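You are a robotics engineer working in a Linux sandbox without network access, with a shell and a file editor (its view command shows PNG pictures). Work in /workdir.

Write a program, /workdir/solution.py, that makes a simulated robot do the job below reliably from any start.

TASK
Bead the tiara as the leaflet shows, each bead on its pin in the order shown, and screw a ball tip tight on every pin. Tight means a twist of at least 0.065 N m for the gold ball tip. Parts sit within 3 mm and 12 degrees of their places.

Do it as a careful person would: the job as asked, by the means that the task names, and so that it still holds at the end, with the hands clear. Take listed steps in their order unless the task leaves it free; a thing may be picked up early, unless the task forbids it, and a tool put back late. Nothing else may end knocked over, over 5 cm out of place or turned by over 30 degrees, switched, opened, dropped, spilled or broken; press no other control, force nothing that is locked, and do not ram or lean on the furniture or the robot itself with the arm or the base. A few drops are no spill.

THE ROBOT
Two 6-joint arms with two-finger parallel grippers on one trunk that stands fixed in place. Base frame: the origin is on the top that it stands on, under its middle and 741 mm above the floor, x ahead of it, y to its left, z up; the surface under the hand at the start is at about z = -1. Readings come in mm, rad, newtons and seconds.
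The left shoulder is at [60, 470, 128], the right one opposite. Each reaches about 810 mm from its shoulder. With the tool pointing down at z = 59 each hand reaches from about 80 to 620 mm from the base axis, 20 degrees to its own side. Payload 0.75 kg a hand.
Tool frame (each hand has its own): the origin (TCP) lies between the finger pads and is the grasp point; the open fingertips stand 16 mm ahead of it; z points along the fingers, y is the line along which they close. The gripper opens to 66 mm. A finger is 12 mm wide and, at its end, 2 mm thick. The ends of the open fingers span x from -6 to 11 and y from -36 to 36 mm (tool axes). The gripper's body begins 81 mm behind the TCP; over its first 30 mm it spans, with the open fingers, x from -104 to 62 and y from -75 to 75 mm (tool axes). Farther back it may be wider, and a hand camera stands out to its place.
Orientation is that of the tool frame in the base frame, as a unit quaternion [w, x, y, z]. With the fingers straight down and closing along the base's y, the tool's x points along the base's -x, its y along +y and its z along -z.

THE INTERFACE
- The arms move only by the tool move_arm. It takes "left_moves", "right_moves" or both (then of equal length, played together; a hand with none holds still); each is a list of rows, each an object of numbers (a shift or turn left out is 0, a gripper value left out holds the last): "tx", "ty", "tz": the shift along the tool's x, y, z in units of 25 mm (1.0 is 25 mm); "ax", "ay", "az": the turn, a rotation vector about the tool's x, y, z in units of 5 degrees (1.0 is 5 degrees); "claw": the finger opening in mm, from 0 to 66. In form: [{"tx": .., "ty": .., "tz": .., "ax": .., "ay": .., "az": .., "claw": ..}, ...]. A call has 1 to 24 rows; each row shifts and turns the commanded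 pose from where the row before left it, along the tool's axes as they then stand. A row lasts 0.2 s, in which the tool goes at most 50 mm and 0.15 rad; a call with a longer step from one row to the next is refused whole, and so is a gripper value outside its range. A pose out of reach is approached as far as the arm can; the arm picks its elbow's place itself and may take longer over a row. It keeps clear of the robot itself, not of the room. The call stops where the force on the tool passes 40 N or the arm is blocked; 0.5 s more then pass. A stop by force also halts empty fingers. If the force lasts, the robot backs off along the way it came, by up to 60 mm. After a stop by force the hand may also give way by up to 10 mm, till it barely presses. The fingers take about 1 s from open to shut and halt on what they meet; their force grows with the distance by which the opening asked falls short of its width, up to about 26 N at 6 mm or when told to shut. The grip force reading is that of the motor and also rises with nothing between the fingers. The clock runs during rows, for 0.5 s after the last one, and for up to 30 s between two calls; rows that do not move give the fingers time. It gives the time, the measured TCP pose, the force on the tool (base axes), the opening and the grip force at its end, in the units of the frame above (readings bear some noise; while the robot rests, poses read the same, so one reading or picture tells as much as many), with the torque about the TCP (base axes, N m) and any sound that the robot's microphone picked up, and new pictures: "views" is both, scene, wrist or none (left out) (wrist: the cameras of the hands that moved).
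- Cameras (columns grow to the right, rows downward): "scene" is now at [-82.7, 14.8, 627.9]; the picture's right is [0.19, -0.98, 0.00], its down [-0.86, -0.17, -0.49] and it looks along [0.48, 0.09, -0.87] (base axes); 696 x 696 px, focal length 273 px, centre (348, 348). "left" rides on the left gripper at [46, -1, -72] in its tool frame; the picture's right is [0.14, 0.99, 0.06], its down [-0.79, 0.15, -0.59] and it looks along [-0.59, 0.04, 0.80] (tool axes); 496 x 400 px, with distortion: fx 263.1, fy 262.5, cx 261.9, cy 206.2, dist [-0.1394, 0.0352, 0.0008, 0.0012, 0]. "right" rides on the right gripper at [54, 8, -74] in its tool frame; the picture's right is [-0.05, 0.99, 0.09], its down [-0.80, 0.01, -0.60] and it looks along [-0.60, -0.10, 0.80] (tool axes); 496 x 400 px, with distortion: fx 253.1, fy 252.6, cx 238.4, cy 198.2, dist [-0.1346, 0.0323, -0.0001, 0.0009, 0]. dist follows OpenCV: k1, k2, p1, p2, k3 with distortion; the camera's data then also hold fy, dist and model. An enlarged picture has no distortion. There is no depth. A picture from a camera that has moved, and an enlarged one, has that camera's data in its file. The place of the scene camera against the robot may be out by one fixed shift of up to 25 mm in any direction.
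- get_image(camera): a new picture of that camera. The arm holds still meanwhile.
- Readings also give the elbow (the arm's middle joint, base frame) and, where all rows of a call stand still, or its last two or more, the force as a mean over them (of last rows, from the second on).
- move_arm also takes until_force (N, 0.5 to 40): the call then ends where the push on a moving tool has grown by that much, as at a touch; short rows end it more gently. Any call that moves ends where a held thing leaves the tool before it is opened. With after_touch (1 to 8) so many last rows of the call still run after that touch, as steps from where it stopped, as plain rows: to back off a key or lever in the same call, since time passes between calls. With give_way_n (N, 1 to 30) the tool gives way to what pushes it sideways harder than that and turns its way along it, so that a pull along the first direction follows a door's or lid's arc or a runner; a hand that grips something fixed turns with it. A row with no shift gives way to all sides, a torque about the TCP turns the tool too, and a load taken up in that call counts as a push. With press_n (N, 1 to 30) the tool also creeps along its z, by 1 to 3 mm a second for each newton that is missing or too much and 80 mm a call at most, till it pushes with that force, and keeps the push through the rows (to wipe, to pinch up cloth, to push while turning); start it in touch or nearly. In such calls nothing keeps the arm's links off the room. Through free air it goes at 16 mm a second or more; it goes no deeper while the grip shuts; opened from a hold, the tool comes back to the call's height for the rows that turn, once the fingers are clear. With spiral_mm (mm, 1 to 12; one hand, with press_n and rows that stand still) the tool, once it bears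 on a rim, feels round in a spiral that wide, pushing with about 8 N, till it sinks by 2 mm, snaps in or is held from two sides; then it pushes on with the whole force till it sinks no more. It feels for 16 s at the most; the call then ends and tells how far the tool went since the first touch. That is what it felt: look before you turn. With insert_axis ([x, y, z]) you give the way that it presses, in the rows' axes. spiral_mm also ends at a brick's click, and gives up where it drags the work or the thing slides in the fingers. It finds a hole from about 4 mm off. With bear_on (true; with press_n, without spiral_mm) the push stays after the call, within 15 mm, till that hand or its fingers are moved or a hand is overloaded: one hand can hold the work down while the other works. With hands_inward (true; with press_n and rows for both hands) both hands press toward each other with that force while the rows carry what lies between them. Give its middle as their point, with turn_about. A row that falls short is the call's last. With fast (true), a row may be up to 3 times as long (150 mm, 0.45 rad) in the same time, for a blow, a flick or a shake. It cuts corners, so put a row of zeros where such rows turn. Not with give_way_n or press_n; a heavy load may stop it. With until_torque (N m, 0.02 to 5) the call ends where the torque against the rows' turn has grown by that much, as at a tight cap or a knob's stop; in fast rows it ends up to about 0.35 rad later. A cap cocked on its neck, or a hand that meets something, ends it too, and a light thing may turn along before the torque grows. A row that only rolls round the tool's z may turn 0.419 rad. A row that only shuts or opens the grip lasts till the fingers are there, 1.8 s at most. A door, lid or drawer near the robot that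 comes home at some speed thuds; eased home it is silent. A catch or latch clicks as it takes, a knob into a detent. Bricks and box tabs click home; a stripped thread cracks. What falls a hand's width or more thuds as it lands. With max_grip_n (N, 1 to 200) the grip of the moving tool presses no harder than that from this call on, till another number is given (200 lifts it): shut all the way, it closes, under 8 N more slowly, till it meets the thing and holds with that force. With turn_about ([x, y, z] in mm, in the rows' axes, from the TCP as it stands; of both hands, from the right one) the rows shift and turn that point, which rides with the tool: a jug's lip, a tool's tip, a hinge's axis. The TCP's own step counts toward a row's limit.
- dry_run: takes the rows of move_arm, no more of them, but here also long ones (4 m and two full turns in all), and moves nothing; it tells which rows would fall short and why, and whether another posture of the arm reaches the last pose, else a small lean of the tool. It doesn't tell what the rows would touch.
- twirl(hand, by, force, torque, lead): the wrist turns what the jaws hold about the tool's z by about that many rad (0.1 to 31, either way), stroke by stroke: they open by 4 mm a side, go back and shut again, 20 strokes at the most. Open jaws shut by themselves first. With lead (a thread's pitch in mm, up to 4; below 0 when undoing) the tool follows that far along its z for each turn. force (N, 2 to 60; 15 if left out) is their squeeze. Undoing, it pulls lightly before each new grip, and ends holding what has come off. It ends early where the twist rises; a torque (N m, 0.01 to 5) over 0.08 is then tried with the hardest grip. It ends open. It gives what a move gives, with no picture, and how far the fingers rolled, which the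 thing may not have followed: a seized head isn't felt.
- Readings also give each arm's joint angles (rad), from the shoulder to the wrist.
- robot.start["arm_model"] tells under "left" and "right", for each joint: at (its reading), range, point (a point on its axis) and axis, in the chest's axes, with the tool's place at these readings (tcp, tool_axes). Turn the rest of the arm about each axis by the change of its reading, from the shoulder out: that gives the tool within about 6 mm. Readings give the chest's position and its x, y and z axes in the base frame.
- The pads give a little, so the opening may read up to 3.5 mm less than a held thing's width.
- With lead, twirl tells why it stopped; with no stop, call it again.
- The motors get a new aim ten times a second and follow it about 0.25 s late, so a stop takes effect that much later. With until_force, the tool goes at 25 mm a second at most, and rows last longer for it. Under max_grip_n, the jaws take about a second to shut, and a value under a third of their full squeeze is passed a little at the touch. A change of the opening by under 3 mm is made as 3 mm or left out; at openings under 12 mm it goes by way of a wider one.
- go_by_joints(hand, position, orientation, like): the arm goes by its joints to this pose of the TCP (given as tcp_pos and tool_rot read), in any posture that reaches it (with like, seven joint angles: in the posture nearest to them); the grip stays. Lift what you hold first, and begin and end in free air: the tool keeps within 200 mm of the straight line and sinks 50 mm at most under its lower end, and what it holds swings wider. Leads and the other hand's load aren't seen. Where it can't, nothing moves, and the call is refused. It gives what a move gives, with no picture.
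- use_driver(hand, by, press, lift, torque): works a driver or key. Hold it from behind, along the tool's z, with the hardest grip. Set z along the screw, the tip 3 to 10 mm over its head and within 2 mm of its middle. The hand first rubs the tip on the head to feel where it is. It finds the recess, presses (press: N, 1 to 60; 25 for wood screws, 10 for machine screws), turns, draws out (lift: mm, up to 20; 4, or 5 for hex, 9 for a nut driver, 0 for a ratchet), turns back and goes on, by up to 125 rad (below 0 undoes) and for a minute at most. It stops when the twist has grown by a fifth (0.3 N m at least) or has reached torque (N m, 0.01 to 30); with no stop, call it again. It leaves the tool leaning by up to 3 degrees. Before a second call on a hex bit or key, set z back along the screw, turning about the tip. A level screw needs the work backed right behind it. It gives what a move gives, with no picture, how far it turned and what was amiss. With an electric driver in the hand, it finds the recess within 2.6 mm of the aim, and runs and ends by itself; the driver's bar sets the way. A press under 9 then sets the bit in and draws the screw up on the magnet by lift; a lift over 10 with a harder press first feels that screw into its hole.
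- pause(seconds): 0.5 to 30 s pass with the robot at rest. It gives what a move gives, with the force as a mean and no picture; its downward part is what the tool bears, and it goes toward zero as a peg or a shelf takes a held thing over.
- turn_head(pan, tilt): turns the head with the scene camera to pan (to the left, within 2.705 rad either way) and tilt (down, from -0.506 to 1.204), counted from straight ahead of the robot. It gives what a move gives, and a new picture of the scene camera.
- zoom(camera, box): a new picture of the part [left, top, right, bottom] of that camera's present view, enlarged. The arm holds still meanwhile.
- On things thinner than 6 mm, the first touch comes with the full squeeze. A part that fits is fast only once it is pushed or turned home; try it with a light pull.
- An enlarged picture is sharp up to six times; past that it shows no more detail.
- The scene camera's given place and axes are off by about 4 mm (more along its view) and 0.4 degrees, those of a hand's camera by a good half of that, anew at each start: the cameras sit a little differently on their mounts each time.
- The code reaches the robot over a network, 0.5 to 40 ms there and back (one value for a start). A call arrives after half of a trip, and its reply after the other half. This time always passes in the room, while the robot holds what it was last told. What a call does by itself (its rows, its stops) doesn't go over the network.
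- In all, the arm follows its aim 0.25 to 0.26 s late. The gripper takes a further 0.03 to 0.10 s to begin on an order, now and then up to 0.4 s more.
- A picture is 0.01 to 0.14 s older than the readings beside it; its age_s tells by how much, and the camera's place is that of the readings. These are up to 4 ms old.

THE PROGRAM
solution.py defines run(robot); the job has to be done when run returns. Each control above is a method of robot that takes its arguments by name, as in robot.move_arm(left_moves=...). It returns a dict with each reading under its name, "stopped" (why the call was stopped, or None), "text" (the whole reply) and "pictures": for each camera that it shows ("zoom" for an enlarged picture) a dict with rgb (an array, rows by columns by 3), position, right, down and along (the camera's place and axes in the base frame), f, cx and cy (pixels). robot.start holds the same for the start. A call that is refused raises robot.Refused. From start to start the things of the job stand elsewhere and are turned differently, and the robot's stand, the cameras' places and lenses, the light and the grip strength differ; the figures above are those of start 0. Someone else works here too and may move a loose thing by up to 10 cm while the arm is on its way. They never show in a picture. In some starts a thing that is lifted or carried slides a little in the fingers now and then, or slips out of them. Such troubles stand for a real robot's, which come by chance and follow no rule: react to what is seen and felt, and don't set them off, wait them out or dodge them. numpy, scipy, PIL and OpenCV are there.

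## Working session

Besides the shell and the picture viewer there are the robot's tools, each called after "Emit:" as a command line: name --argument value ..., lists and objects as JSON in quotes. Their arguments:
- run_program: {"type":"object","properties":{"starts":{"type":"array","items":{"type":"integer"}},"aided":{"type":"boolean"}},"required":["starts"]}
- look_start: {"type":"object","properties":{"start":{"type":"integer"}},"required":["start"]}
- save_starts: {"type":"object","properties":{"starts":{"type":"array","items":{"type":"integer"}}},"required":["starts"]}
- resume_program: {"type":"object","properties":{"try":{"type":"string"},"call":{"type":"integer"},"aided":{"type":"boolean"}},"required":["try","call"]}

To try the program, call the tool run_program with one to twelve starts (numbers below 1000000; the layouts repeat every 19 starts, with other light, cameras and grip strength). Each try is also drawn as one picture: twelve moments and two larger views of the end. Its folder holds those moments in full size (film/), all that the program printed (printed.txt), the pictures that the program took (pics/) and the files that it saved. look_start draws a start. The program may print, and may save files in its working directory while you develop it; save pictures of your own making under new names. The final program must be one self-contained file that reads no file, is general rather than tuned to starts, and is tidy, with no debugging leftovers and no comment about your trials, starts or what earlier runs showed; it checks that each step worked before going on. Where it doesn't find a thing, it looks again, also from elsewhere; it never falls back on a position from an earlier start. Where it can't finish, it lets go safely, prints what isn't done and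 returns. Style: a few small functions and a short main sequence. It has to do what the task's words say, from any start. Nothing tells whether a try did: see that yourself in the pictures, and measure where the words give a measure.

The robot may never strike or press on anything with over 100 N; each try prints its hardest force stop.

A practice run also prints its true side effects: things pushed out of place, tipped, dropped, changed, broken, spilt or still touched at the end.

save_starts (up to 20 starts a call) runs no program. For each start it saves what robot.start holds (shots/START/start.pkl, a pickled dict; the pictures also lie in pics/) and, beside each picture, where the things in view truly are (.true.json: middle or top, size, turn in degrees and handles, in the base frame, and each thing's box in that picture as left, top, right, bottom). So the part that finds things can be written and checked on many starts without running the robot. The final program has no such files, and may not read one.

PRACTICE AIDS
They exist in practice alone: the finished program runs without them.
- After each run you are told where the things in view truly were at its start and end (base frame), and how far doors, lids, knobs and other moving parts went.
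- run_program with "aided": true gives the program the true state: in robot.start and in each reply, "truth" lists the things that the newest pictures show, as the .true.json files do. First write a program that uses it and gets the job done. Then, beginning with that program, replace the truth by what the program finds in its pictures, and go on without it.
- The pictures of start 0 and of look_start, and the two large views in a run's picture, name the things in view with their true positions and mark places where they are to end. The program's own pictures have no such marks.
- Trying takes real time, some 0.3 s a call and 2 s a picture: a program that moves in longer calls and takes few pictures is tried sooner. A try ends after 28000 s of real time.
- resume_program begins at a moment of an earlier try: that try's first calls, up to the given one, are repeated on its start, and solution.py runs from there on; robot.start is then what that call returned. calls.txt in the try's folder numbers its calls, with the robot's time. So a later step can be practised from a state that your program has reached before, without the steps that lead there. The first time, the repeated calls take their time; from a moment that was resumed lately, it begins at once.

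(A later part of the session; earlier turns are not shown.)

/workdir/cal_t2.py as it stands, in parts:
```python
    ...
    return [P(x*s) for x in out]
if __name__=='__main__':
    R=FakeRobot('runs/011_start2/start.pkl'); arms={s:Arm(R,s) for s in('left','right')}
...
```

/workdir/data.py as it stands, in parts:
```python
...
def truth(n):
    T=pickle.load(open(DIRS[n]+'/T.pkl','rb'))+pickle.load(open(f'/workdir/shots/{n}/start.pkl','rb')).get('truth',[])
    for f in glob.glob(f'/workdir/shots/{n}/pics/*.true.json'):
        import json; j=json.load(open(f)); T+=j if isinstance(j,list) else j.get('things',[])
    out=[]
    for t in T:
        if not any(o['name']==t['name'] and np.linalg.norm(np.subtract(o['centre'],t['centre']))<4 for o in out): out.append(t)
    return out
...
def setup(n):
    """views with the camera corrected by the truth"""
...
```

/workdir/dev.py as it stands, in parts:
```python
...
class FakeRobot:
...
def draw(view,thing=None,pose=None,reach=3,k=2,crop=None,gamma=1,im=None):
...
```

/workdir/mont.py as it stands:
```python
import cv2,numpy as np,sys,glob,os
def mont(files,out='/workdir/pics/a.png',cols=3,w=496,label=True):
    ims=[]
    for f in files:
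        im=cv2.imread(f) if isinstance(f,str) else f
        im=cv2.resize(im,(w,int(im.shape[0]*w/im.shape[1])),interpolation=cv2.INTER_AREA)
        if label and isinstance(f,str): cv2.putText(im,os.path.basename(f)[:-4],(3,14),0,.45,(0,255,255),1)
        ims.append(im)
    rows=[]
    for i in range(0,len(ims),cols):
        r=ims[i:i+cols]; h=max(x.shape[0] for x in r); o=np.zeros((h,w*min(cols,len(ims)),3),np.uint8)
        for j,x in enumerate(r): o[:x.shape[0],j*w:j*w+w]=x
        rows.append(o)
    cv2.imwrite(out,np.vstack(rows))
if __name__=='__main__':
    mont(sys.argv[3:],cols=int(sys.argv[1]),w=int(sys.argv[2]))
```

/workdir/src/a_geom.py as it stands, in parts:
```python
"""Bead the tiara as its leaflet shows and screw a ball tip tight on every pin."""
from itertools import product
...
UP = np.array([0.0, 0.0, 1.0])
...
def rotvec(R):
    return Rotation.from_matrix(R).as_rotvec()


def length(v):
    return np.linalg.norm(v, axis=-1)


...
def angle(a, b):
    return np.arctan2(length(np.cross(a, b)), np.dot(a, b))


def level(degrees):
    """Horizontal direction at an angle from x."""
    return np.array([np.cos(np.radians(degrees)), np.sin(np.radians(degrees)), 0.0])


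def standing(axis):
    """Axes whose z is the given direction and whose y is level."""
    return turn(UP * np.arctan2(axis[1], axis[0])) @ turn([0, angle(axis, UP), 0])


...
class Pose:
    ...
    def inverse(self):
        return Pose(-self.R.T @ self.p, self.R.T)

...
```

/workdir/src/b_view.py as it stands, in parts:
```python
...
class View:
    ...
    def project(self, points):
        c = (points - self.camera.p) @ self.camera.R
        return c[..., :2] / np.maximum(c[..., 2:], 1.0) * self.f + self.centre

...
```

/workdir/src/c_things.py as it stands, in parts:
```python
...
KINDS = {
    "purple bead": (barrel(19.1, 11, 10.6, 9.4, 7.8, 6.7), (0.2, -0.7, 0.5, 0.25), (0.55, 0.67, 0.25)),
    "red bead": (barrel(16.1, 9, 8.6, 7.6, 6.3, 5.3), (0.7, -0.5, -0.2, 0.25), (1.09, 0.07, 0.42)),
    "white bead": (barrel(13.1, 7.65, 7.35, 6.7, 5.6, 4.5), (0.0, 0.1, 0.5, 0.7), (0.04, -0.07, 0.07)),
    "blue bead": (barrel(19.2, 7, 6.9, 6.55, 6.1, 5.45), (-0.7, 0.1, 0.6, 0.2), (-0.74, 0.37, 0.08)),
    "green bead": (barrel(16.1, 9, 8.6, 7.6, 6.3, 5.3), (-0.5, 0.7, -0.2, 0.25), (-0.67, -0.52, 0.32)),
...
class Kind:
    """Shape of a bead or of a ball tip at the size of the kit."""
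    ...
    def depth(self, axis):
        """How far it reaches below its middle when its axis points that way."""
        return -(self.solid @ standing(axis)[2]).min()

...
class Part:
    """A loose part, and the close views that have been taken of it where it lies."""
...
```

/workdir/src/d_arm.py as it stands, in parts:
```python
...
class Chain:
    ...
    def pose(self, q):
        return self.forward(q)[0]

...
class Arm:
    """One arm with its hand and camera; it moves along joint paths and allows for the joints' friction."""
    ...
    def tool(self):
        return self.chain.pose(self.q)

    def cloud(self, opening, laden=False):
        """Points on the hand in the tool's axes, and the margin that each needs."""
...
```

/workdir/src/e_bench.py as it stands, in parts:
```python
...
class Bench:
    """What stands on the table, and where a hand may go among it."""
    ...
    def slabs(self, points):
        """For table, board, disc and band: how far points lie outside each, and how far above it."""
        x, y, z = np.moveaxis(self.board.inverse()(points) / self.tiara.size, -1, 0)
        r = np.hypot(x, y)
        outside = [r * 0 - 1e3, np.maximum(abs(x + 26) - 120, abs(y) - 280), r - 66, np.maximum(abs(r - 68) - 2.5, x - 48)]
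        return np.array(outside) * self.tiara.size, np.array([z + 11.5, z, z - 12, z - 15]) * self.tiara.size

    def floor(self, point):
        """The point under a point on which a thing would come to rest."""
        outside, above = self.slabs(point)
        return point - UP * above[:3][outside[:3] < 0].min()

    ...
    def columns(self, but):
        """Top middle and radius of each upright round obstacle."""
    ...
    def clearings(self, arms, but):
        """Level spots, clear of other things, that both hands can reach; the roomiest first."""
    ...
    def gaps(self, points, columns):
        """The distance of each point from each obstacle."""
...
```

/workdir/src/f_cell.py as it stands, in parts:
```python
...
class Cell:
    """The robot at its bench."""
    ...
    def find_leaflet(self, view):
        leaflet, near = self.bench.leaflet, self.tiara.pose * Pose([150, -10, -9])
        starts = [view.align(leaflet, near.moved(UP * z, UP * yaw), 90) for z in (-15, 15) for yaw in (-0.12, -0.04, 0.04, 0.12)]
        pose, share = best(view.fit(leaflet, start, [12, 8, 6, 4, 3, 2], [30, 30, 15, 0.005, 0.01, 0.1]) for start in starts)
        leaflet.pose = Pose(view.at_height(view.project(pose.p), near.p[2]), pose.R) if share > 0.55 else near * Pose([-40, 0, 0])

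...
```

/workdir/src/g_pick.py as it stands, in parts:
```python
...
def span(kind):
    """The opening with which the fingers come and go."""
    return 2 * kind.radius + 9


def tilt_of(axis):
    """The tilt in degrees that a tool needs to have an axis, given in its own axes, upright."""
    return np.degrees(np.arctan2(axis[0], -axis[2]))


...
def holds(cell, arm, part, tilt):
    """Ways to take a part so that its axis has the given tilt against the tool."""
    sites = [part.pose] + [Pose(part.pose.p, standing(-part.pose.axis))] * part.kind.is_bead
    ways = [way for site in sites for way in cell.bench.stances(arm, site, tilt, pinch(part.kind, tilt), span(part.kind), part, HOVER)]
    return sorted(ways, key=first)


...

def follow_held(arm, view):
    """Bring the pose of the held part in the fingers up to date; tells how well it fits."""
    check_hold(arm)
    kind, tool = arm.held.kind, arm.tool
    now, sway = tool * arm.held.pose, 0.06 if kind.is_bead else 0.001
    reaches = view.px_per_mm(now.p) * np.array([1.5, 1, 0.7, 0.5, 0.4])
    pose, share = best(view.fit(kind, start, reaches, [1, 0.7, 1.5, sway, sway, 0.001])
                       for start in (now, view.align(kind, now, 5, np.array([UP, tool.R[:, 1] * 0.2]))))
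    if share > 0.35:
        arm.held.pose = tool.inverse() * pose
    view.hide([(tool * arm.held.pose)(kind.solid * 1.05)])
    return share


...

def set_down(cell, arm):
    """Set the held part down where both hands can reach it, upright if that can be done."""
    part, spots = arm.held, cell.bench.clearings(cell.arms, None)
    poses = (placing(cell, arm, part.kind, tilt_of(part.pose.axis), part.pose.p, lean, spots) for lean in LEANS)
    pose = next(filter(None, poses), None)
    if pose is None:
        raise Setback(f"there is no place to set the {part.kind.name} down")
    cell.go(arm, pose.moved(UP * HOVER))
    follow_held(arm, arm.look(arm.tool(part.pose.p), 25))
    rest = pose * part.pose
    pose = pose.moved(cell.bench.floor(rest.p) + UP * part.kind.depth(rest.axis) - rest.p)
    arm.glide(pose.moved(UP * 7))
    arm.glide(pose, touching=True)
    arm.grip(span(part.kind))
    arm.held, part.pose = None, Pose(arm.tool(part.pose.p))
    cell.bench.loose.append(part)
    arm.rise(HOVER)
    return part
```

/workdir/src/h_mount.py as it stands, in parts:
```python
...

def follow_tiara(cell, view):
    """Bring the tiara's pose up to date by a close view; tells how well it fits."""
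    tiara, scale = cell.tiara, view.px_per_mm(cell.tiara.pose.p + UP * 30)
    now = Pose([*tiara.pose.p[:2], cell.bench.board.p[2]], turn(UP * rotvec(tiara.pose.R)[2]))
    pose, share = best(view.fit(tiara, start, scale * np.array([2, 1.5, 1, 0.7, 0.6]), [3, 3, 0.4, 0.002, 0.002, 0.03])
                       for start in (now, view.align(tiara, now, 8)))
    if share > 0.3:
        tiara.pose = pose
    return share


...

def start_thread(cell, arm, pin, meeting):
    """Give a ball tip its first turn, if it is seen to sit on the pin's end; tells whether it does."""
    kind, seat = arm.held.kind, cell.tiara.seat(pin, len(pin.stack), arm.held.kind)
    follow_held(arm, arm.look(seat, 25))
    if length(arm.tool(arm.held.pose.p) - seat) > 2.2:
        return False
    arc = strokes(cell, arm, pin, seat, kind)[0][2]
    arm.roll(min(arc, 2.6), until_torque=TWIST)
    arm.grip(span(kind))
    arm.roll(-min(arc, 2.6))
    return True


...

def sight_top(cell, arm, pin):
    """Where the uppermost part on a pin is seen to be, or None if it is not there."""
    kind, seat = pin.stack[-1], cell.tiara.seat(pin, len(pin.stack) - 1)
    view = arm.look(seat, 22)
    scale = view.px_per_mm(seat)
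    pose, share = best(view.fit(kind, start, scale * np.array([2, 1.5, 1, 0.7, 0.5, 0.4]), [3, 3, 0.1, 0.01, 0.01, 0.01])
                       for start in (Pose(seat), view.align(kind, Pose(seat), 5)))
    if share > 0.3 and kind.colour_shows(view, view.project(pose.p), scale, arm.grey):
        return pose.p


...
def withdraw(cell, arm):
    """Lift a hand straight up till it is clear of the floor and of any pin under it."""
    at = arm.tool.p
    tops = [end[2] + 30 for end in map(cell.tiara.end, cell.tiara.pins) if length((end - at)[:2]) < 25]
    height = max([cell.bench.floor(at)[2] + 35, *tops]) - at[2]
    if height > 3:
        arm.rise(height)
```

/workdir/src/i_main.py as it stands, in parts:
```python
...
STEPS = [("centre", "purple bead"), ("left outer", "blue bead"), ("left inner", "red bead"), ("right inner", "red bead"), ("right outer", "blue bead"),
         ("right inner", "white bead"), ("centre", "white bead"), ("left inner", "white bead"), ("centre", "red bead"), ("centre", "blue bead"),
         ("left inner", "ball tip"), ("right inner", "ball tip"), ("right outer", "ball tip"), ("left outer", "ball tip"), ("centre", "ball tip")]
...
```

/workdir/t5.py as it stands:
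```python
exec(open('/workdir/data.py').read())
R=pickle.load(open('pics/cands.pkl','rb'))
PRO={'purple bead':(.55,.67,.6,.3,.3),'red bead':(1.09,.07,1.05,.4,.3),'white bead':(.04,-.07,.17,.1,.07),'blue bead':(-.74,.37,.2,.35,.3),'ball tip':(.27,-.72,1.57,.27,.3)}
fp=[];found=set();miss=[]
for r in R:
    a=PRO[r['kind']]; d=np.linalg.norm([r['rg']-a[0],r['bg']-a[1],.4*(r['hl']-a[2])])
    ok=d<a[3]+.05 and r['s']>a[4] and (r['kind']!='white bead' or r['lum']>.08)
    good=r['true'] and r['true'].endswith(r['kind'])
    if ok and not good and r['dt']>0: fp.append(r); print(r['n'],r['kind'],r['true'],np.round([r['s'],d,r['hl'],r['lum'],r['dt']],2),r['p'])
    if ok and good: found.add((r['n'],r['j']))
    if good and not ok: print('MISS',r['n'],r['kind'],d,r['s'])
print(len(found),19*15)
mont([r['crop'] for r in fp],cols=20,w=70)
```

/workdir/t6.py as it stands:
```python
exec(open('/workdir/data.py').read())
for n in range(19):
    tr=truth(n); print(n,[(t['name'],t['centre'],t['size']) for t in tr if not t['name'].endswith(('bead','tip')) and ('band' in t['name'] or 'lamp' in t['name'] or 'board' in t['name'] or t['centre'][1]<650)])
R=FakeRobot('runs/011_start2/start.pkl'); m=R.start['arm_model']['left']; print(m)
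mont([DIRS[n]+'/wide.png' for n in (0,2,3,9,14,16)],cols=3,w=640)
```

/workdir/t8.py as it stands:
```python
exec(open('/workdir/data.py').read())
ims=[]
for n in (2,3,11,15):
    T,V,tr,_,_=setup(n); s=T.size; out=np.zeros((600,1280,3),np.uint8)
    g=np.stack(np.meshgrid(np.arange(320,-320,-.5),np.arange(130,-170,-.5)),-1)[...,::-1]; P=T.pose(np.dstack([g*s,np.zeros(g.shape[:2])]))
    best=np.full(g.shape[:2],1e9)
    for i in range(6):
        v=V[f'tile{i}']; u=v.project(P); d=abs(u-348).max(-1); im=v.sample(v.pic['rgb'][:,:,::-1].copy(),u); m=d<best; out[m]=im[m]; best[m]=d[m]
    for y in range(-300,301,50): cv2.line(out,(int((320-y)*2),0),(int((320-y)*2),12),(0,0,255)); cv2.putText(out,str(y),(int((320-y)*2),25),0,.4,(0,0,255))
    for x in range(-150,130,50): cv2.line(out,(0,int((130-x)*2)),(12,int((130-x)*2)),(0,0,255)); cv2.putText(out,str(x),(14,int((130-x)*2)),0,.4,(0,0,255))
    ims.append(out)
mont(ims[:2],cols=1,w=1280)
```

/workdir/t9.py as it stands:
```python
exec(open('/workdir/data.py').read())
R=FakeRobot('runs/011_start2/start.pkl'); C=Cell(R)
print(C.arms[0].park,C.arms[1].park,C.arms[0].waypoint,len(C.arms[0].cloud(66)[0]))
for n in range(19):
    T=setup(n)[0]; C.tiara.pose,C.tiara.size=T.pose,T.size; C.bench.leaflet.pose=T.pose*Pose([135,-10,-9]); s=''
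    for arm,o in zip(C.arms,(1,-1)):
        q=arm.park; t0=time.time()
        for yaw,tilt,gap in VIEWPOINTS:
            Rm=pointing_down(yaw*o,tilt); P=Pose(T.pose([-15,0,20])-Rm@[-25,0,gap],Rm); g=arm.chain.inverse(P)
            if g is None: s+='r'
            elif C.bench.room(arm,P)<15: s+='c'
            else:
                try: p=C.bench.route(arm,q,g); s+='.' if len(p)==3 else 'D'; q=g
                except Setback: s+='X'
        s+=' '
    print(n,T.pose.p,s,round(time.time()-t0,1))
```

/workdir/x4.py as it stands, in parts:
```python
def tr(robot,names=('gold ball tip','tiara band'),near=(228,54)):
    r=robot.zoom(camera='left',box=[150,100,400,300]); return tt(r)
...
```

```bash
cd /workdir && cat > sim.py <<'E'
from data import *
import dev, io, contextlib
G=dev.__dict__
def kname(n): return {'gold ball tip':'ball tip'}.get(n, ' '.join(n.split()[-2:]))
def world(n):
    T,V,tr,shift,sh=setup(n); r=FakeRobot(f'/workdir/shots/{n}/start.pkl'); c=Cell(r)
    c.tiara.pose,c.tiara.size=T.pose,T.size; c.bench.board=T.pose; c.kinds={k:Kind(k,T.size) for k in KINDS}
    c.find_leaflet(V['mid']); parts=[]
    for t in tr:
        k=kname(t['name'])
        if k in KINDS:
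            p=Part(c.kinds[k],t['centre']); R=np.array(t['axes']).T if 'axes' in t else None
            tilt=np.radians(t.get('tilt',0) or 0); az=t['yaw']
            ax=R[:,2] if R is not None else level(az-90)*np.sin(tilt)+UP*np.cos(tilt)
            if p.kind.is_bead and ax[2]<0: ax=-ax
            if ax[2]<.99: p.pose.R=standing(ax)
            p.pose.p=c.bench.floor(p.pose.p)+UP*p.kind.depth(ax); parts.append(p)
    c.bench.loose=parts
    for a in c.arms: a.q=a.aim=a.park
    return c
LOG=[]
def f_follow(s,path,speed=200,opening=None,touching=False):
    s.q=s.aim=path[-1]
    if opening is not None: s.opening=opening
def f_grip(s,o): s.opening=o if o else CUR[0].radius*2-1
def f_roll(s,by,**k): s.q=s.q-np.eye(6)[5]*by; return False
CUR=[None]
Arm.follow=f_follow; Arm.grip=f_grip; Arm.roll=f_roll; Arm.look=lambda *a:None
def f_watch(c,a,p): p.rays.append(0); CUR[0]=p.kind; return True
G['watch']=f_watch; G['follow_held']=lambda *a:1; G['follow_tiara']=lambda *a:1; G['sight_top']=lambda c,a,pin:c.tiara.seat(pin,len(pin.stack)-1)
Cell.survey=lambda s:None
def f_start(c,a,pin,m): return True
G['start_thread']=f_start
def f_tighten(c,pin):
    k,seat=pin.stack[-1],c.tiara.seat(pin,len(pin.stack)-1); a=min(c.arms,key=lambda a:length(a.tool.p-seat)); LOG.append(f"arc{np.degrees(G['strokes'](c,a,pin,seat,k)[0][2]):.0f}")
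G['tighten']=f_tighten
_take=G['take']
def f_take(c,a,p,pose):
    (cl,m)=a.cloud(span(p.kind)); gap=(c.bench.gaps(pose(cl),c.bench.columns(p))-m).min(1); gap=np.sort(gap)[1]
    _take(c,a,p,pose); LOG.append(f"{a.side[0].upper()}{tilt_of(a.held.pose.axis):.0f}({gap:.0f})")
G['take']=f_take
_sd=G['set_down']
def f_sd(c,a):
    h=a.held; hp=h.pose; _rise=a.rise; ax=[]
    def rise(x): ax.append((a.tool*hp).axis); _rise(x)
    a.rise=rise; p=_sd(c,a); del a.rise; lean=np.degrees(angle(ax[0],UP)); LOG.append(f"down[{p.pose.p[0]:.0f},{p.pose.p[1]:.0f},{p.pose.p[2]-c.tiara.pose.p[2]:.0f};{lean:.0f}]")
    if lean>25: p.pose.R=standing(ax[0])
    return p
G['set_down']=f_sd
if __name__=='__main__':
  for n in map(int,sys.argv[1:]):
    c=world(n); t0=time.time(); print('== layout',n,c.tiara.pose.p,round(c.tiara.size,2),len(c.bench.loose),len(c.bench.clearings(c.arms,None)))
    out=[]
    for name,k in STEPS:
        pin=next(p for p in c.tiara.pins if p.name==name); LOG.clear(); t1=time.time()
        try:
            G['put_on'](c,pin,c.kinds[k])
            if k=='ball tip':
                f_tighten(c,pin)
                for a in c.arms: withdraw(c,a)
        except Setback as e:
            LOG.append('!!!!! '+str(e))
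            for a in c.arms: a.held=None; a.q=a.park
        out.append(f"{k[:4]}:{' '.join(LOG)}"+(f" {time.time()-t1:.0f}s" if time.time()-t1>8 else ''))
    print(' | '.join(out)); print('time',round(time.time()-t0),flush=True)
E
python3 -c "
from data import *
print([t for t in truth(2) if 'blue' in t['name'] or 'tip' in t['name']][:9])"; timeout 500 python3 sim.py 2
```

```text
[{'name': 'long blue bead', 'centre': [147.0, -4.0, 18.0], 'size': [14.0, 14.0, 19.0], 'yaw': -27.0, 'tilt': 90, 'foot_top_z': [11.0, 25.0]}, {'name': 'long blue bead', 'centre': [353.0, 148.0, 18.0], 'size': [14.0, 14.0, 19.0], 'yaw': 43.0, 'tilt': 90, 'foot_top_z': [11.0, 25.0]}, {'name': 'long blue bead', 'centre': [218.0, -156.0, 18.0], 'size': [14.0, 14.0, 19.0], 'yaw': 1.0, 'tilt': 90, 'foot_top_z': [11.0, 25.0]}, {'name': 'gold ball tip', 'centre': [185.0, -111.0, 18.0], 'size': [14.0, 14.0, 15.0], 'yaw': 33.0, 'tilt': 0, 'foot_top_z': [11.0, 26.0]}, {'name': 'gold ball tip', 'centre': [89.0, 23.0, 7.0], 'size': [14.0, 14.0, 15.0], 'yaw': -13.0, 'tilt': 0, 'foot_top_z': [-1.0, 15.0]}, {'name': 'gold ball tip', 'centre': [298.0, 171.0, 18.0], 'size': [14.0, 14.0, 15.0], 'yaw': 84.0, 'tilt': 0, 'foot_top_z': [11.0, 26.0]}, {'name': 'gold ball tip', 'centre': [341.0, -107.0, 6.0], 'size': [14.0, 14.0, 15.0], 'yaw': 97.0, 'tilt': 83, 'foot_top_z': [-4.0, 16.0]}, {'name': 'gold ball tip', 'centre': [195.0, 254.0, 18.0], 'size': [14.0, 14.0, 15.0], 'yaw': -68.0, 'tilt': 0, 'foot_top_z': [11.0, 26.0]}]
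== layout 2 [244.91 -11.68  11.  ] 1.0 16 36
purp:R6(6) | blue:L66(13) down[250,-20,23;16] R-0(17) | red :L-24(14) | red :R0(2) | blue:R-60(13) | whit:L-6(14) | whit:L0(13) | whit:L0(18) | red :R24(2) | blue:!!!!! there is no free way for the left arm | ball:L0(13) arc75 | ball:R0(5) arc75 | ball:R78(3) down[250,-20,19;90] R48(12) down[250,-20,20;0] L0(14) arc270 | ball:L0(10) arc270 | ball:!!!!! no hand can take the ball tip
time 30
```

```bash
cd /workdir && cat t7.py; grep -n "yaw" cal_parts.py t4.py t5.py t6.py t8.py t9.py | head; (timeout 560 python3 sim.py 0 1 3 4 5 6 7 8 9 > /tmp/s1.txt 2>&1 &  timeout 560 python3 sim.py 10 11 12 13 14 15 16 17 18 > /tmp/s2.txt 2>&1; wait); cat /tmp/s1.txt /tmp/s2.txt
```

```text
from dev import *
ims=[]
for st,size in((1,.955),(3,1.045),(7,.955)):
  for f in sorted(glob.glob(f'runs/009_start{st}/P*.png')):
    v=lv(f[:-4]); t=v.pic['truth']; name=[k for k in KINDS if t['name'].endswith(k)][0]; K=Kind(name,size); c=np.array(t['centre'],float)
    t0=time.time(); sp=sorted(K.spots(v,c,np.array([.08,-.08])),key=lambda s:-s[0]); t1=time.time()
    if not sp: print(f,name,'none'); ims.append(draw(v)); continue
    P=Part(K,c); sh=P.learn(v,sp[0][1]); a=P.pose.axis; o=np.argsort(-P.votes)
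    print(f[5:],name,len(sp),round(sp[0][0],2),'share',round(sh,2),'tilt',round(np.degrees(angle(a,UP))),t['tilt'],'az',round(np.degrees(np.arctan2(a[1],a[0]))),t['yaw'],o[:4],P.votes[o[:4]],round(P.votes[0],2),'px/mm',round(v.px_per_mm(c),1),round(t1-t0,2),round(time.time()-t1,2))
    ims.append(draw(v,K,P.pose,crop=1.6))
mont(ims,cols=7,w=270)
cal_parts.py:26:        print(f,t['tilt'],t['yaw'],round(np.degrees(np.arctan2(P.R[1,2],P.R[0,2]))),round(sh,2),P.p-c)
t9.py:8:        for yaw,tilt,gap in VIEWPOINTS:
t9.py:9:            Rm=pointing_down(yaw*o,tilt); P=Pose(T.pose([-15,0,20])-Rm@[-25,0,gap],Rm); g=arm.chain.inverse(P)
== layout 0 [357.02  44.61   9.68] 1.01 16 61
purp:R-6(15) | blue:L-60(13) | red :L0(8) | red :R0(5) | blue:R48(5) | whit:L-24(12) | whit:L24(14) | whit:L0(13) | red :R-0(13) | blue:R60(3) | ball:!!!!! no hand can take the ball tip | ball:R0(13) arc75 | ball:R0(13) arc270 | ball:!!!!! no hand can take the ball tip | ball:R-0(7) down[350,20,20;0] L0(3) arc270
time 22
== layout 1 [314.18 102.47   1.29] 0.95 17 46
purp:L-0(13) | blue:L-60(6) | red :L0(2) | red :R0(25) | blue:L54(9) | whit:L0(7) | whit:L-0(11) | whit:L0(5) | red :R-12(12) | blue:L-60(1) | ball:L-0(12) arc75 | ball:R-66(22) down[230,20,8;16] R0(14) arc75 | ball:L102(3) down[230,20,7;90] R-96(13) down[230,20,7;90] R-96(13) down[230,20,7;90] R-96(13) down[230,20,7;90] !!!!! the ball tip cannot be brought to the right outer pin 31s | ball:L0(5) arc270 | ball:R-24(13) down[150,80,-4;0] L0(8) arc270
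time 55
== layout 3 [262.6  -23.12  11.05] 1.04 16 39
purp:R-36(6) | blue:L-60(9) | red :L-0(8) | red :R-0(14) | blue:R-54(9) | whit:R0(12) | whit:R0(14) | whit:R-0(14) | red :L-0(14) | blue:L-54(25) | ball:L-0(14) arc75 | ball:R0(8) arc75 | ball:R0(14) arc270 | ball:L0(14) arc270 | ball:L0(14) arc270
time 23
== layout 4 [358.21  23.17   4.02] 1.02 16 53
purp:L0(15) | blue:R60(1) down[350,20,23;16] L0(11) 8s | red :L0(14) | red :L0(7) | blue:R-48(12) | whit:R0(9) | whit:L-0(10) | whit:L-0(10) | red :L0(14) | blue:R60(11) | ball:L0(14) arc75 | ball:R0(14) arc75 | ball:R0(2) arc270 | ball:L0(10) arc270 | ball:L-0(2) arc270
time 28
== layout 5 [335.15  53.19   7.  ] 1.03 17 51
purp:!!!!! no hand can take the purple bead | blue:L48(10) | red :L-0(11) | red :R0(14) | blue:R-60(6) | whit:R0(14) | whit:L0(4) | whit:L0(9) | red :L-0(16) | blue:R-72(14) down[210,60,11;16] L-6(9) | ball:L0(14) arc75 | ball:R0(14) arc75 | ball:R0(14) arc270 | ball:L0(14) arc270 | ball:!!!!! no hand can take the ball tip
time 27
== layout 6 [340.42 -11.13   4.7 ] 1.03 16 61
purp:L42(8) | blue:L-54(12) | red :L0(14) | red :R0(14) | blue:R-72(14) down[350,-20,23;16] R0(17) | whit:L-6(3) | whit:L-12(13) | whit:L6(13) | red :R-0(4) | blue:!!!!! no hand can take the blue bead | ball:L0(11) arc90 | ball:!!!!! no hand can take the ball tip | ball:!!!!! no hand can take the ball tip | ball:L0(12) arc270 | ball:R0(14) arc270
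time 22
== layout 7 [235.4  39.5   1. ] 0.95 16 32
purp:L0(13) | blue:L-54(0) | red :L-0(2) | red :R0(13) | blue:R84(11) down[230,40,18;90] L-60(12) | whit:L18(12) | whit:L-0(13) | whit:L6(12) | red :R-0(7) | blue:!!!!! no hand can take the blue bead | ball:L0(13) arc90 | ball:R0(19) arc90 | ball:R-0(6) arc270 | ball:L-0(11) arc270 | ball:R0(13) arc270
time 30
== layout 8 [319.79  32.85   8.65] 0.99 16 49
purp:L0(15) | blue:R48(12) | red :L0(13) | red :R0(13) | blue:R-72(2) down[310,40,22;16] L-0(9) | whit:R0(13) | whit:L0(12) | whit:L0(13) | red :L0(13) | blue:!!!!! no hand can take the blue bead | ball:L0(13) arc90 | ball:R0(13) arc90 | ball:R0(13) arc270 | ball:L0(13) arc270 | ball:R0(13) arc270
time 24
== layout 9 [293.3  -67.83   5.02] 1.02 16 43
purp:R0(12) | blue:L-60(13) | red :L-24(14) | red :R0(12) | blue:R-72(9) down[290,-40,23;16] R-0(12) | whit:R0(8) | whit:R-0(13) | whit:L0(7) | red :R0(14) | blue:L60(7) | ball:L-0(9) arc75 | ball:R0(10) arc90 | ball:R0(5) arc270 | ball:L0(14) arc270 | ball:L-24(14) down[290,-40,20;0] R0(7) arc270
time 25
== layout 10 [318.08   5.41   0.61] 0.94 17 51
purp:R0(14) | blue:L54(11) | red :R0(13) | red :R0(5) | blue:R-60(6) | whit:R0(9) | whit:R6(12) | whit:L0(13) | red :R0(13) | blue:L60(7) | ball:L0(14) arc75 | ball:R-0(13) arc75 | ball:R0(9) arc270 | ball:L-0(18) arc270 | ball:L0(12) arc270
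time 21
== layout 11 [280.57   9.48   7.31] 0.97 16 34
purp:L-0(10) | blue:L72(2) down[270,0,18;90] L-54(12) | red :L-60(4) | red :R0(13) | blue:R-54(5) | whit:R6(14) | whit:L0(13) | whit:L-0(13) | red :R0(19) | blue:L66(8) down[270,40,22;16] L24(15) | ball:L0(9) arc90 | ball:R0(10) arc75 | ball:R0(14) arc270 | ball:L0(13) arc270 | ball:R0(13) arc270
time 28
== layout 12 [298.93  45.19   3.26] 0.93 16 36
purp:R0(12) | blue:L-48(10) | red :L0(12) | red :L-0(7) | blue:R-60(5) | whit:R0(12) | whit:R0(11) | whit:L0(11) | red :!!!!! no hand can take the red bead | blue:R-72(35) down[290,40,21;16] L24(15) | ball:L0(14) arc90 | ball:L66(2) down[310,20,19;16] L0(10) arc75 8s | ball:L0(8) arc270 | ball:L0(4) arc270 | ball:L0(12) arc270
time 29
== layout 13 [207.58  87.63   3.  ] 0.98 17 24
purp:L0(14) | blue:!!!!! there is no free way for the left arm | red :L-0(13) | red :R0(13) | blue:!!!!! no hand can take the blue bead | whit:R0(13) | whit:L0(13) | whit:L-0(13) | red :L0(6) | blue:!!!!! no hand can take the blue bead | ball:L36(1) down[210,80,19;0] L-0(14) arc90 | ball:R0(13) arc75 | ball:!!!!! no hand can take the ball tip | ball:!!!!! there is no free way for the left arm | ball:!!!!! no hand can take the ball tip
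time 22
== layout 14 [314.74 -66.77   1.72] 1.05 16 37
purp:L-24(14) | blue:L-60(10) | red :R0(13) | red :R-0(9) | blue:R-60(10) | whit:R0(14) | whit:R-0(5) | whit:L0(4) | red :R0(3) | blue:R-48(13) | ball:L-0(14) arc90 | ball:R0(11) arc75 | ball:R0(18) arc270 | ball:L90(4) down[310,-40,20;90] R96(13) down[310,-40,20;90] R96(13) down[310,-40,20;90] R96(13) down[310,-40,20;90] !!!!! the ball tip cannot be brought to the left outer pin 22s | ball:R96(13) down[310,-40,20;90] R96(13) down[310,-40,20;90] R96(13) down[310,-40,20;90] R96(13) down[310,-40,20;90] !!!!! the ball tip cannot be brought to the centre pin 23s
time 63
== layout 15 [335.28  21.11   3.02] 1.02 17 54
purp:L0(9) | blue:L-60(1) | red :L-0(14) | red :R-0(9) | blue:L-66(13) down[330,20,23;8] R-0(14) | whit:L60(9) | whit:R6(7) | whit:L0(14) | red :R-24(14) | blue:R60(3) | ball:L0(14) arc75 | ball:R-0(14) arc75 | ball:R0(14) arc270 | ball:L0(3) arc270 | ball:R0(14) arc270
time 24
== layout 16 [319.36 -33.03   8.96] 0.96 16 47
purp:L0(20) | blue:L-48(11) | red :L-0(13) | red :R0(13) | blue:R-48(11) | whit:R0(13) | whit:R0(13) | whit:!!!!! no hand can take the white bead | red :R0(13) | blue:R60(12) | ball:L0(12) arc60 | ball:R-0(10) arc60 | ball:R-0(13) arc270 | ball:L0(8) arc270 | ball:L-24(13) down[310,-40,19;0] R-0(9) arc270
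time 27
== layout 17 [334.01 -33.37   7.74] 1.07 16 55
purp:R0(16) | blue:L-60(10) | red :L0(15) | red :L6(11) | blue:R-60(2) | whit:R0(14) | whit:L0(14) | whit:L0(14) | red :L0(14) | blue:!!!!! no hand can take the blue bead | ball:L-0(14) arc105 | ball:R0(12) arc90 | ball:R0(14) arc270 | ball:L-0(14) arc270 | ball:L0(14) arc270
time 23
== layout 18 [242.07  46.39   3.  ] 0.95 17 31
purp:R0(14) | blue:!!!!! there is no free way for the left arm | red :L0(13) | red :R-0(16) | blue:L-60(6) | whit:L0(7) | whit:L-0(11) | whit:L0(9) | red :L-0(12) | blue:L-54(6) | ball:L54(7) down[250,40,19;8] L0(14) arc60 | ball:R-0(13) arc75 | ball:R0(11) arc270 | ball:L0(5) arc270 | ball:L-0(8) arc270
time 29
```

```bash
cd /workdir && python3 t7.py 2>&1 | grep -v "tilt 0 0" | cut -c1-120; cat > sim2.py <<'E'
from sim import *
NAMES=['table','board','disc','band','card','lamp','wall','pole']
for n in map(int,sys.argv[1:]):
    c=world(n); L=c.bench.leaflet.pose
    for p in c.bench.loose:
        k=p.kind
        if k.name in('green bead','yellow bead'): continue
        ok=[(a.side[0],t) for a in c.arms for t in (range(-90,91,6) if k.is_bead else range(-138,139,6)) if holds(c,a,p,t)]
        if len(ok)>2: continue
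        col=c.bench.columns(p); d=length(col[:,:2]-p.pose.p[:2])-col[:,3]-k.radius; o,ab=c.bench.slabs(p.pose.p)
        print(n,k.name,p.pose.p,p.pose.axis,ok,'in leaflet',L.inverse()(p.pose.p),'in board',c.bench.board.inverse()(p.pose.p)/c.tiara.size,'outside',o[1:],'cols',np.sort(d)[:2],flush=True)
E
(python3 sim2.py 0 1 2 3 4 5 6 7 8 9 > /tmp/s1.txt 2>&1 &  python3 sim2.py 10 11 12 13 14 15 16 17 18 > /tmp/s2.txt 2>&1; wait); cat /tmp/s1.txt /tmp/s2.txt
```

```text
009_start1/P0.png blue bead 1 0.88 share 0.93 tilt 90 90 az 152 61.0 [35 23 29  5] [0.89 0.38 0.34 0.32] 0.13 px/mm 10.8
009_start1/P4.png ball tip 1 0.91 share 0.92 tilt 83 83 az 61 -40.0 [ 5 29 41 17] [0.9  0.88 0.73 0.7 ] 0.63 px/mm 9.9 0
009_start1/P5.png ball tip 1 0.91 share 0.93 tilt 83 83 az 61 -40.0 [ 5 29 41 17] [0.89 0.74 0.71 0.71] 0.59 px/mm 10.0 
009_start1/P6.png ball tip 1 0.92 share 0.92 tilt 83 83 az 61 -40.0 [ 5 29 17  6] [0.9  0.89 0.71 0.66] 0.65 px/mm 9.9 0
009_start1/P7.png ball tip 1 0.85 share 0.83 tilt 83 83 az 61 -40.0 [ 5  6 16  4] [0.78 0.68 0.65 0.62] 0.42 px/mm 9.9 0
009_start3/P1.png blue bead 1 0.73 share 0.91 tilt 90 90 az 105 11.0 [32  2 20 26] [0.91 0.35 0.28 0.28] 0.08 px/mm 8.6 
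009_start3/P3.png purple bead 1 0.58 share 0.59 tilt 70 111 az 0 14.0 [ 1 19 20 32] [0.59 0.58 0.58 0.53] 0.36 px/mm 7.8
009_start3/P4.png purple bead 1 0.56 share 0.59 tilt 90 111 az 14 14.0 [26  1  2 32] [0.57 0.55 0.55 0.53] 0.28 px/mm 8.
009_start7/P3.png blue bead 1 0.71 share 0.94 tilt 90 90 az 57 -31.0 [29  5 23  6] [0.72 0.53 0.4  0.34] 0.14 px/mm 10.8
0 ball tip [466.   -72.     5.87] [0. 0. 1.] [] in leaflet [ -59.46 -114.11    5.18] in board [  95.21 -126.7    -3.8 ] outside [ 1.22 93.14 88.61] cols [40.28 51.4 ]
0 ball tip [432.   249.     5.85] [0. 0. 1.] [] in leaflet [-36.66 207.88   5.11] in board [ 95.72 193.82  -3.8 ] outside [  1.73 151.24 146.7 ] cols [29.04 69.79]
2 ball tip [89.   23.    7.18] [0. 0. 1.] [] in leaflet [-324.51   49.65    4.88] in board [-158.81   16.99   -3.8 ] outside [12.81 93.72 89.22] cols [24.92 46.38]
5 purple bead [ 352.   -242.      4.99] [0. 0. 1.] [] in leaflet [-191.98 -275.27    6.61] in board [ -16.14 -286.61   -1.95] outside [  6.8  227.69 223.06] cols [21.85 45.24]
5 ball tip [188.   -54.     3.09] [0. 0. 1.] [] in leaflet [-313.04  -57.13    4.98] in board [-153.72  -87.25   -3.8 ] outside [  7.95 114.08 109.44] cols [22.91 26.32]
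6 blue bead [438.   -56.     0.11] [0.53 0.85 0.  ] [] in leaflet [-40.61 -38.43   4.35] in board [ 95.24 -42.84  -4.5 ] outside [ 1.28 39.52 48.58] cols [36.6  71.03]
6 ball tip [ 253.   -301.      0.78] [0. 0. 1.] [] in leaflet [-242.71 -269.53    4.97] in board [ -82.67 -282.57   -3.8 ] outside [  2.65 234.9  230.27] cols [42.77 49.  ]
7 blue bead [335.   134.    -3.28] [ 0.93 -0.37  0.  ] [] in leaflet [-30.8  119.38   4.76] in board [105.38  97.8   -4.5 ] outside [10.87 74.27 69.97] cols [49.34 57.38]
8 blue bead [230.    -3.    15.55] [-0.66  0.75  0.  ] [] in leaflet [-239.57  -61.52   15.67] in board [-90.71 -37.28   7.  ] outside [-54.51  31.62  27.18] cols [21.88 22.88]
11 red bead [110.   123.     5.06] [-0.88 -0.34  0.34] [] in leaflet [-326.7    77.05    6.17] in board [-171.62  122.54   -2.32] outside [ 24.89 140.76 136.39] cols [ 0.65 39.6 ]
12 red bead [386.   205.     0.09] [0. 0. 1.] [] in leaflet [-71.74 157.03   5.76] in board [ 96.11 170.68  -3.45] outside [  1.96 120.66 116.48] cols [21.56 49.61]
13 blue bead [129.    29.     9.83] [ 0.79 -0.62  0.  ] [] in leaflet [-203.97  -34.32   16.19] in board [-82.72 -56.28   7.  ] outside [-62.02  33.36  28.95] cols [19.54 20.53]
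13 blue bead [ 47.   240.    -1.37] [-0.72  0.69  0.  ] [] in leaflet [-277.88  179.65    5.05] in board [-156.93  162.47   -4.5 ] outside [ 10.71 156.68 152.27] cols [32.98 33.63]
13 blue bead [219.  403.   -1.3] [ 0.72 -0.69  0.  ] [] in leaflet [-99.78 335.96   4.76] in board [ 25.66 320.99  -4.5 ] outside [ 40.17 250.89 246.48] cols [54.16 65.68]
13 ball tip [336.   366.    -1.05] [-0.99 -0.    0.1 ] [] in leaflet [ 15.73 294.52   4.82] in board [143.29 278.07  -4.25] outside [ 48.3  241.88 237.47] cols [105.44 120.23]
13 ball tip [ 45.  289.   -1.1] [-0.97  0.22  0.1 ] [] in leaflet [-278.    228.69    5.3 ] in board [-156.79  212.51   -4.25] outside [ 10.57 194.13 189.72] cols [31.77 49.56]
13 ball tip [153.   381.    -0.62] [0. 0. 1.] [('l', -48)] in leaflet [-166.57  316.5     5.55] in board [-42.6 301.5  -3.8] outside [ 21.07 233.72 229.31] cols [21.86 52.3 ]
13 ball tip [307.   -67.    -0.77] [0. 0. 1.] [] in leaflet [ -29.79 -137.06    5.31] in board [  94.47 -162.06   -3.8 ] outside [  0.47 119.16 114.75] cols [67.9  71.41]
16 white bead [412.   165.     4.23] [0. 0. 1.] [] in leaflet [-61.12 211.01   4.56] in board [ 96.35 207.02  -4.95] outside [  2.25 155.43 151.13] cols [33.9  35.76]
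```

```bash
cd /workdir && cat > t11.py <<'E'
from data import *
ims=[]
for n in map(int,sys.argv[1:]):
    T,V,tr,shift,sh=setup(n); v=V['mid']; im=draw(v,k=1.5,gamma=.7)
    P=lambda p:tuple(int(x) for x in (v.project(T.pose(np.array(p)*T.size))+.5)*1.5)
    cs=[(-146,-280,0),(94,-280,0),(94,280,0),(-146,280,0)]
    for a,b in zip(cs,cs[1:]+cs[:1]): cv2.line(im,P(a),P(b),(0,255,0),1)
    for p in Bench.PEGS: cv2.circle(im,P(p),5,(0,0,255),1)
    ims.append(im); print(n,[(t['centre'],t['size'],t['yaw']) for t in tr if 'tiara' in t['name']],np.degrees(rotvec(T.pose.R)[2]))
mont(ims,cols=2,w=900)
E
python3 t11.py 0 6 12 16; python3 -c "
from data import *
for n in range(19):
    print(n,[(t['name'][6:],t['centre'],t['size'],t['yaw']) for t in truth(n) if 'tiara' in t['name']])"
```

```text
0 [([342.0, 43.0, 56.0], [142.0, 115.0, 93.0], -84.0)] 6.136720195031792
6 [([325.0, -11.0, 52.0], [145.0, 118.0, 95.0], -90.0)] -0.4764807594670462
12 [([285.0, 45.0, 46.0], [131.0, 106.0, 86.0], -89.0)] 0.8011479190488624
16 [([305.0, -33.0, 53.0], [135.0, 109.0, 88.0], -90.0)] -0.11300552121776353
0 [('band', [342.0, 43.0, 56.0], [142.0, 115.0, 93.0], -84.0)]
1 [('band', [300.0, 101.0, 45.0], [134.0, 108.0, 88.0], -84.0), ('bead board', [292.0, 100.0, 2.0], [538.0, 230.0, 23.0], -84.0)]
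2 [('band', [230.0, -10.0, 57.0], [141.0, 114.0, 92.0], -96.0)]
3 [('band', [247.0, -22.0, 59.0], [147.0, 119.0, 96.0], -93.0)]
4 [('band', [343.0, 25.0, 51.0], [144.0, 116.0, 94.0], -97.0)]
5 []
6 [('band', [325.0, -11.0, 52.0], [145.0, 118.0, 95.0], -90.0)]
7 [('leaflet', [465.0, 18.0, 123.0], [420.0, 193.0, 265.0], -86.0)]
8 [('band', [305.0, 33.0, 54.0], [139.0, 112.0, 91.0], -90.0)]
9 [('band', [278.0, -67.0, 52.0], [144.0, 116.0, 94.0], -93.0)]
10 [('band', [304.0, 4.0, 44.0], [133.0, 108.0, 87.0], -84.0), ('bead board', [296.0, 4.0, 2.0], [534.0, 229.0, 23.0], -84.0), ('leaflet', [581.0, 1.0, 123.0], [420.0, 193.0, 265.0], -85.0)]
11 [('band', [266.0, 9.0, 52.0], [137.0, 111.0, 90.0], -88.0), ('bead board', [258.0, 9.0, 8.0], [549.0, 235.0, 24.0], -88.0), ('leaflet', [526.0, 15.0, 129.0], [420.0, 193.0, 265.0], -94.0)]
12 [('band', [285.0, 45.0, 46.0], [131.0, 106.0, 86.0], -89.0)]
13 [('leaflet', [432.0, 77.0, 124.0], [420.0, 193.0, 265.0], -88.0)]
14 [('band', [299.0, -67.0, 50.0], [148.0, 119.0, 96.0], -89.0)]
15 [('band', [320.0, 20.0, 50.0], [144.0, 116.0, 94.0], -86.0), ('bead board', [311.0, 19.0, 4.0], [576.0, 247.0, 25.0], -86.0)]
16 [('band', [305.0, -33.0, 53.0], [135.0, 109.0, 88.0], -90.0)]
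17 [('band', [318.0, -32.0, 57.0], [151.0, 122.0, 99.0], -95.0)]
18 []
```

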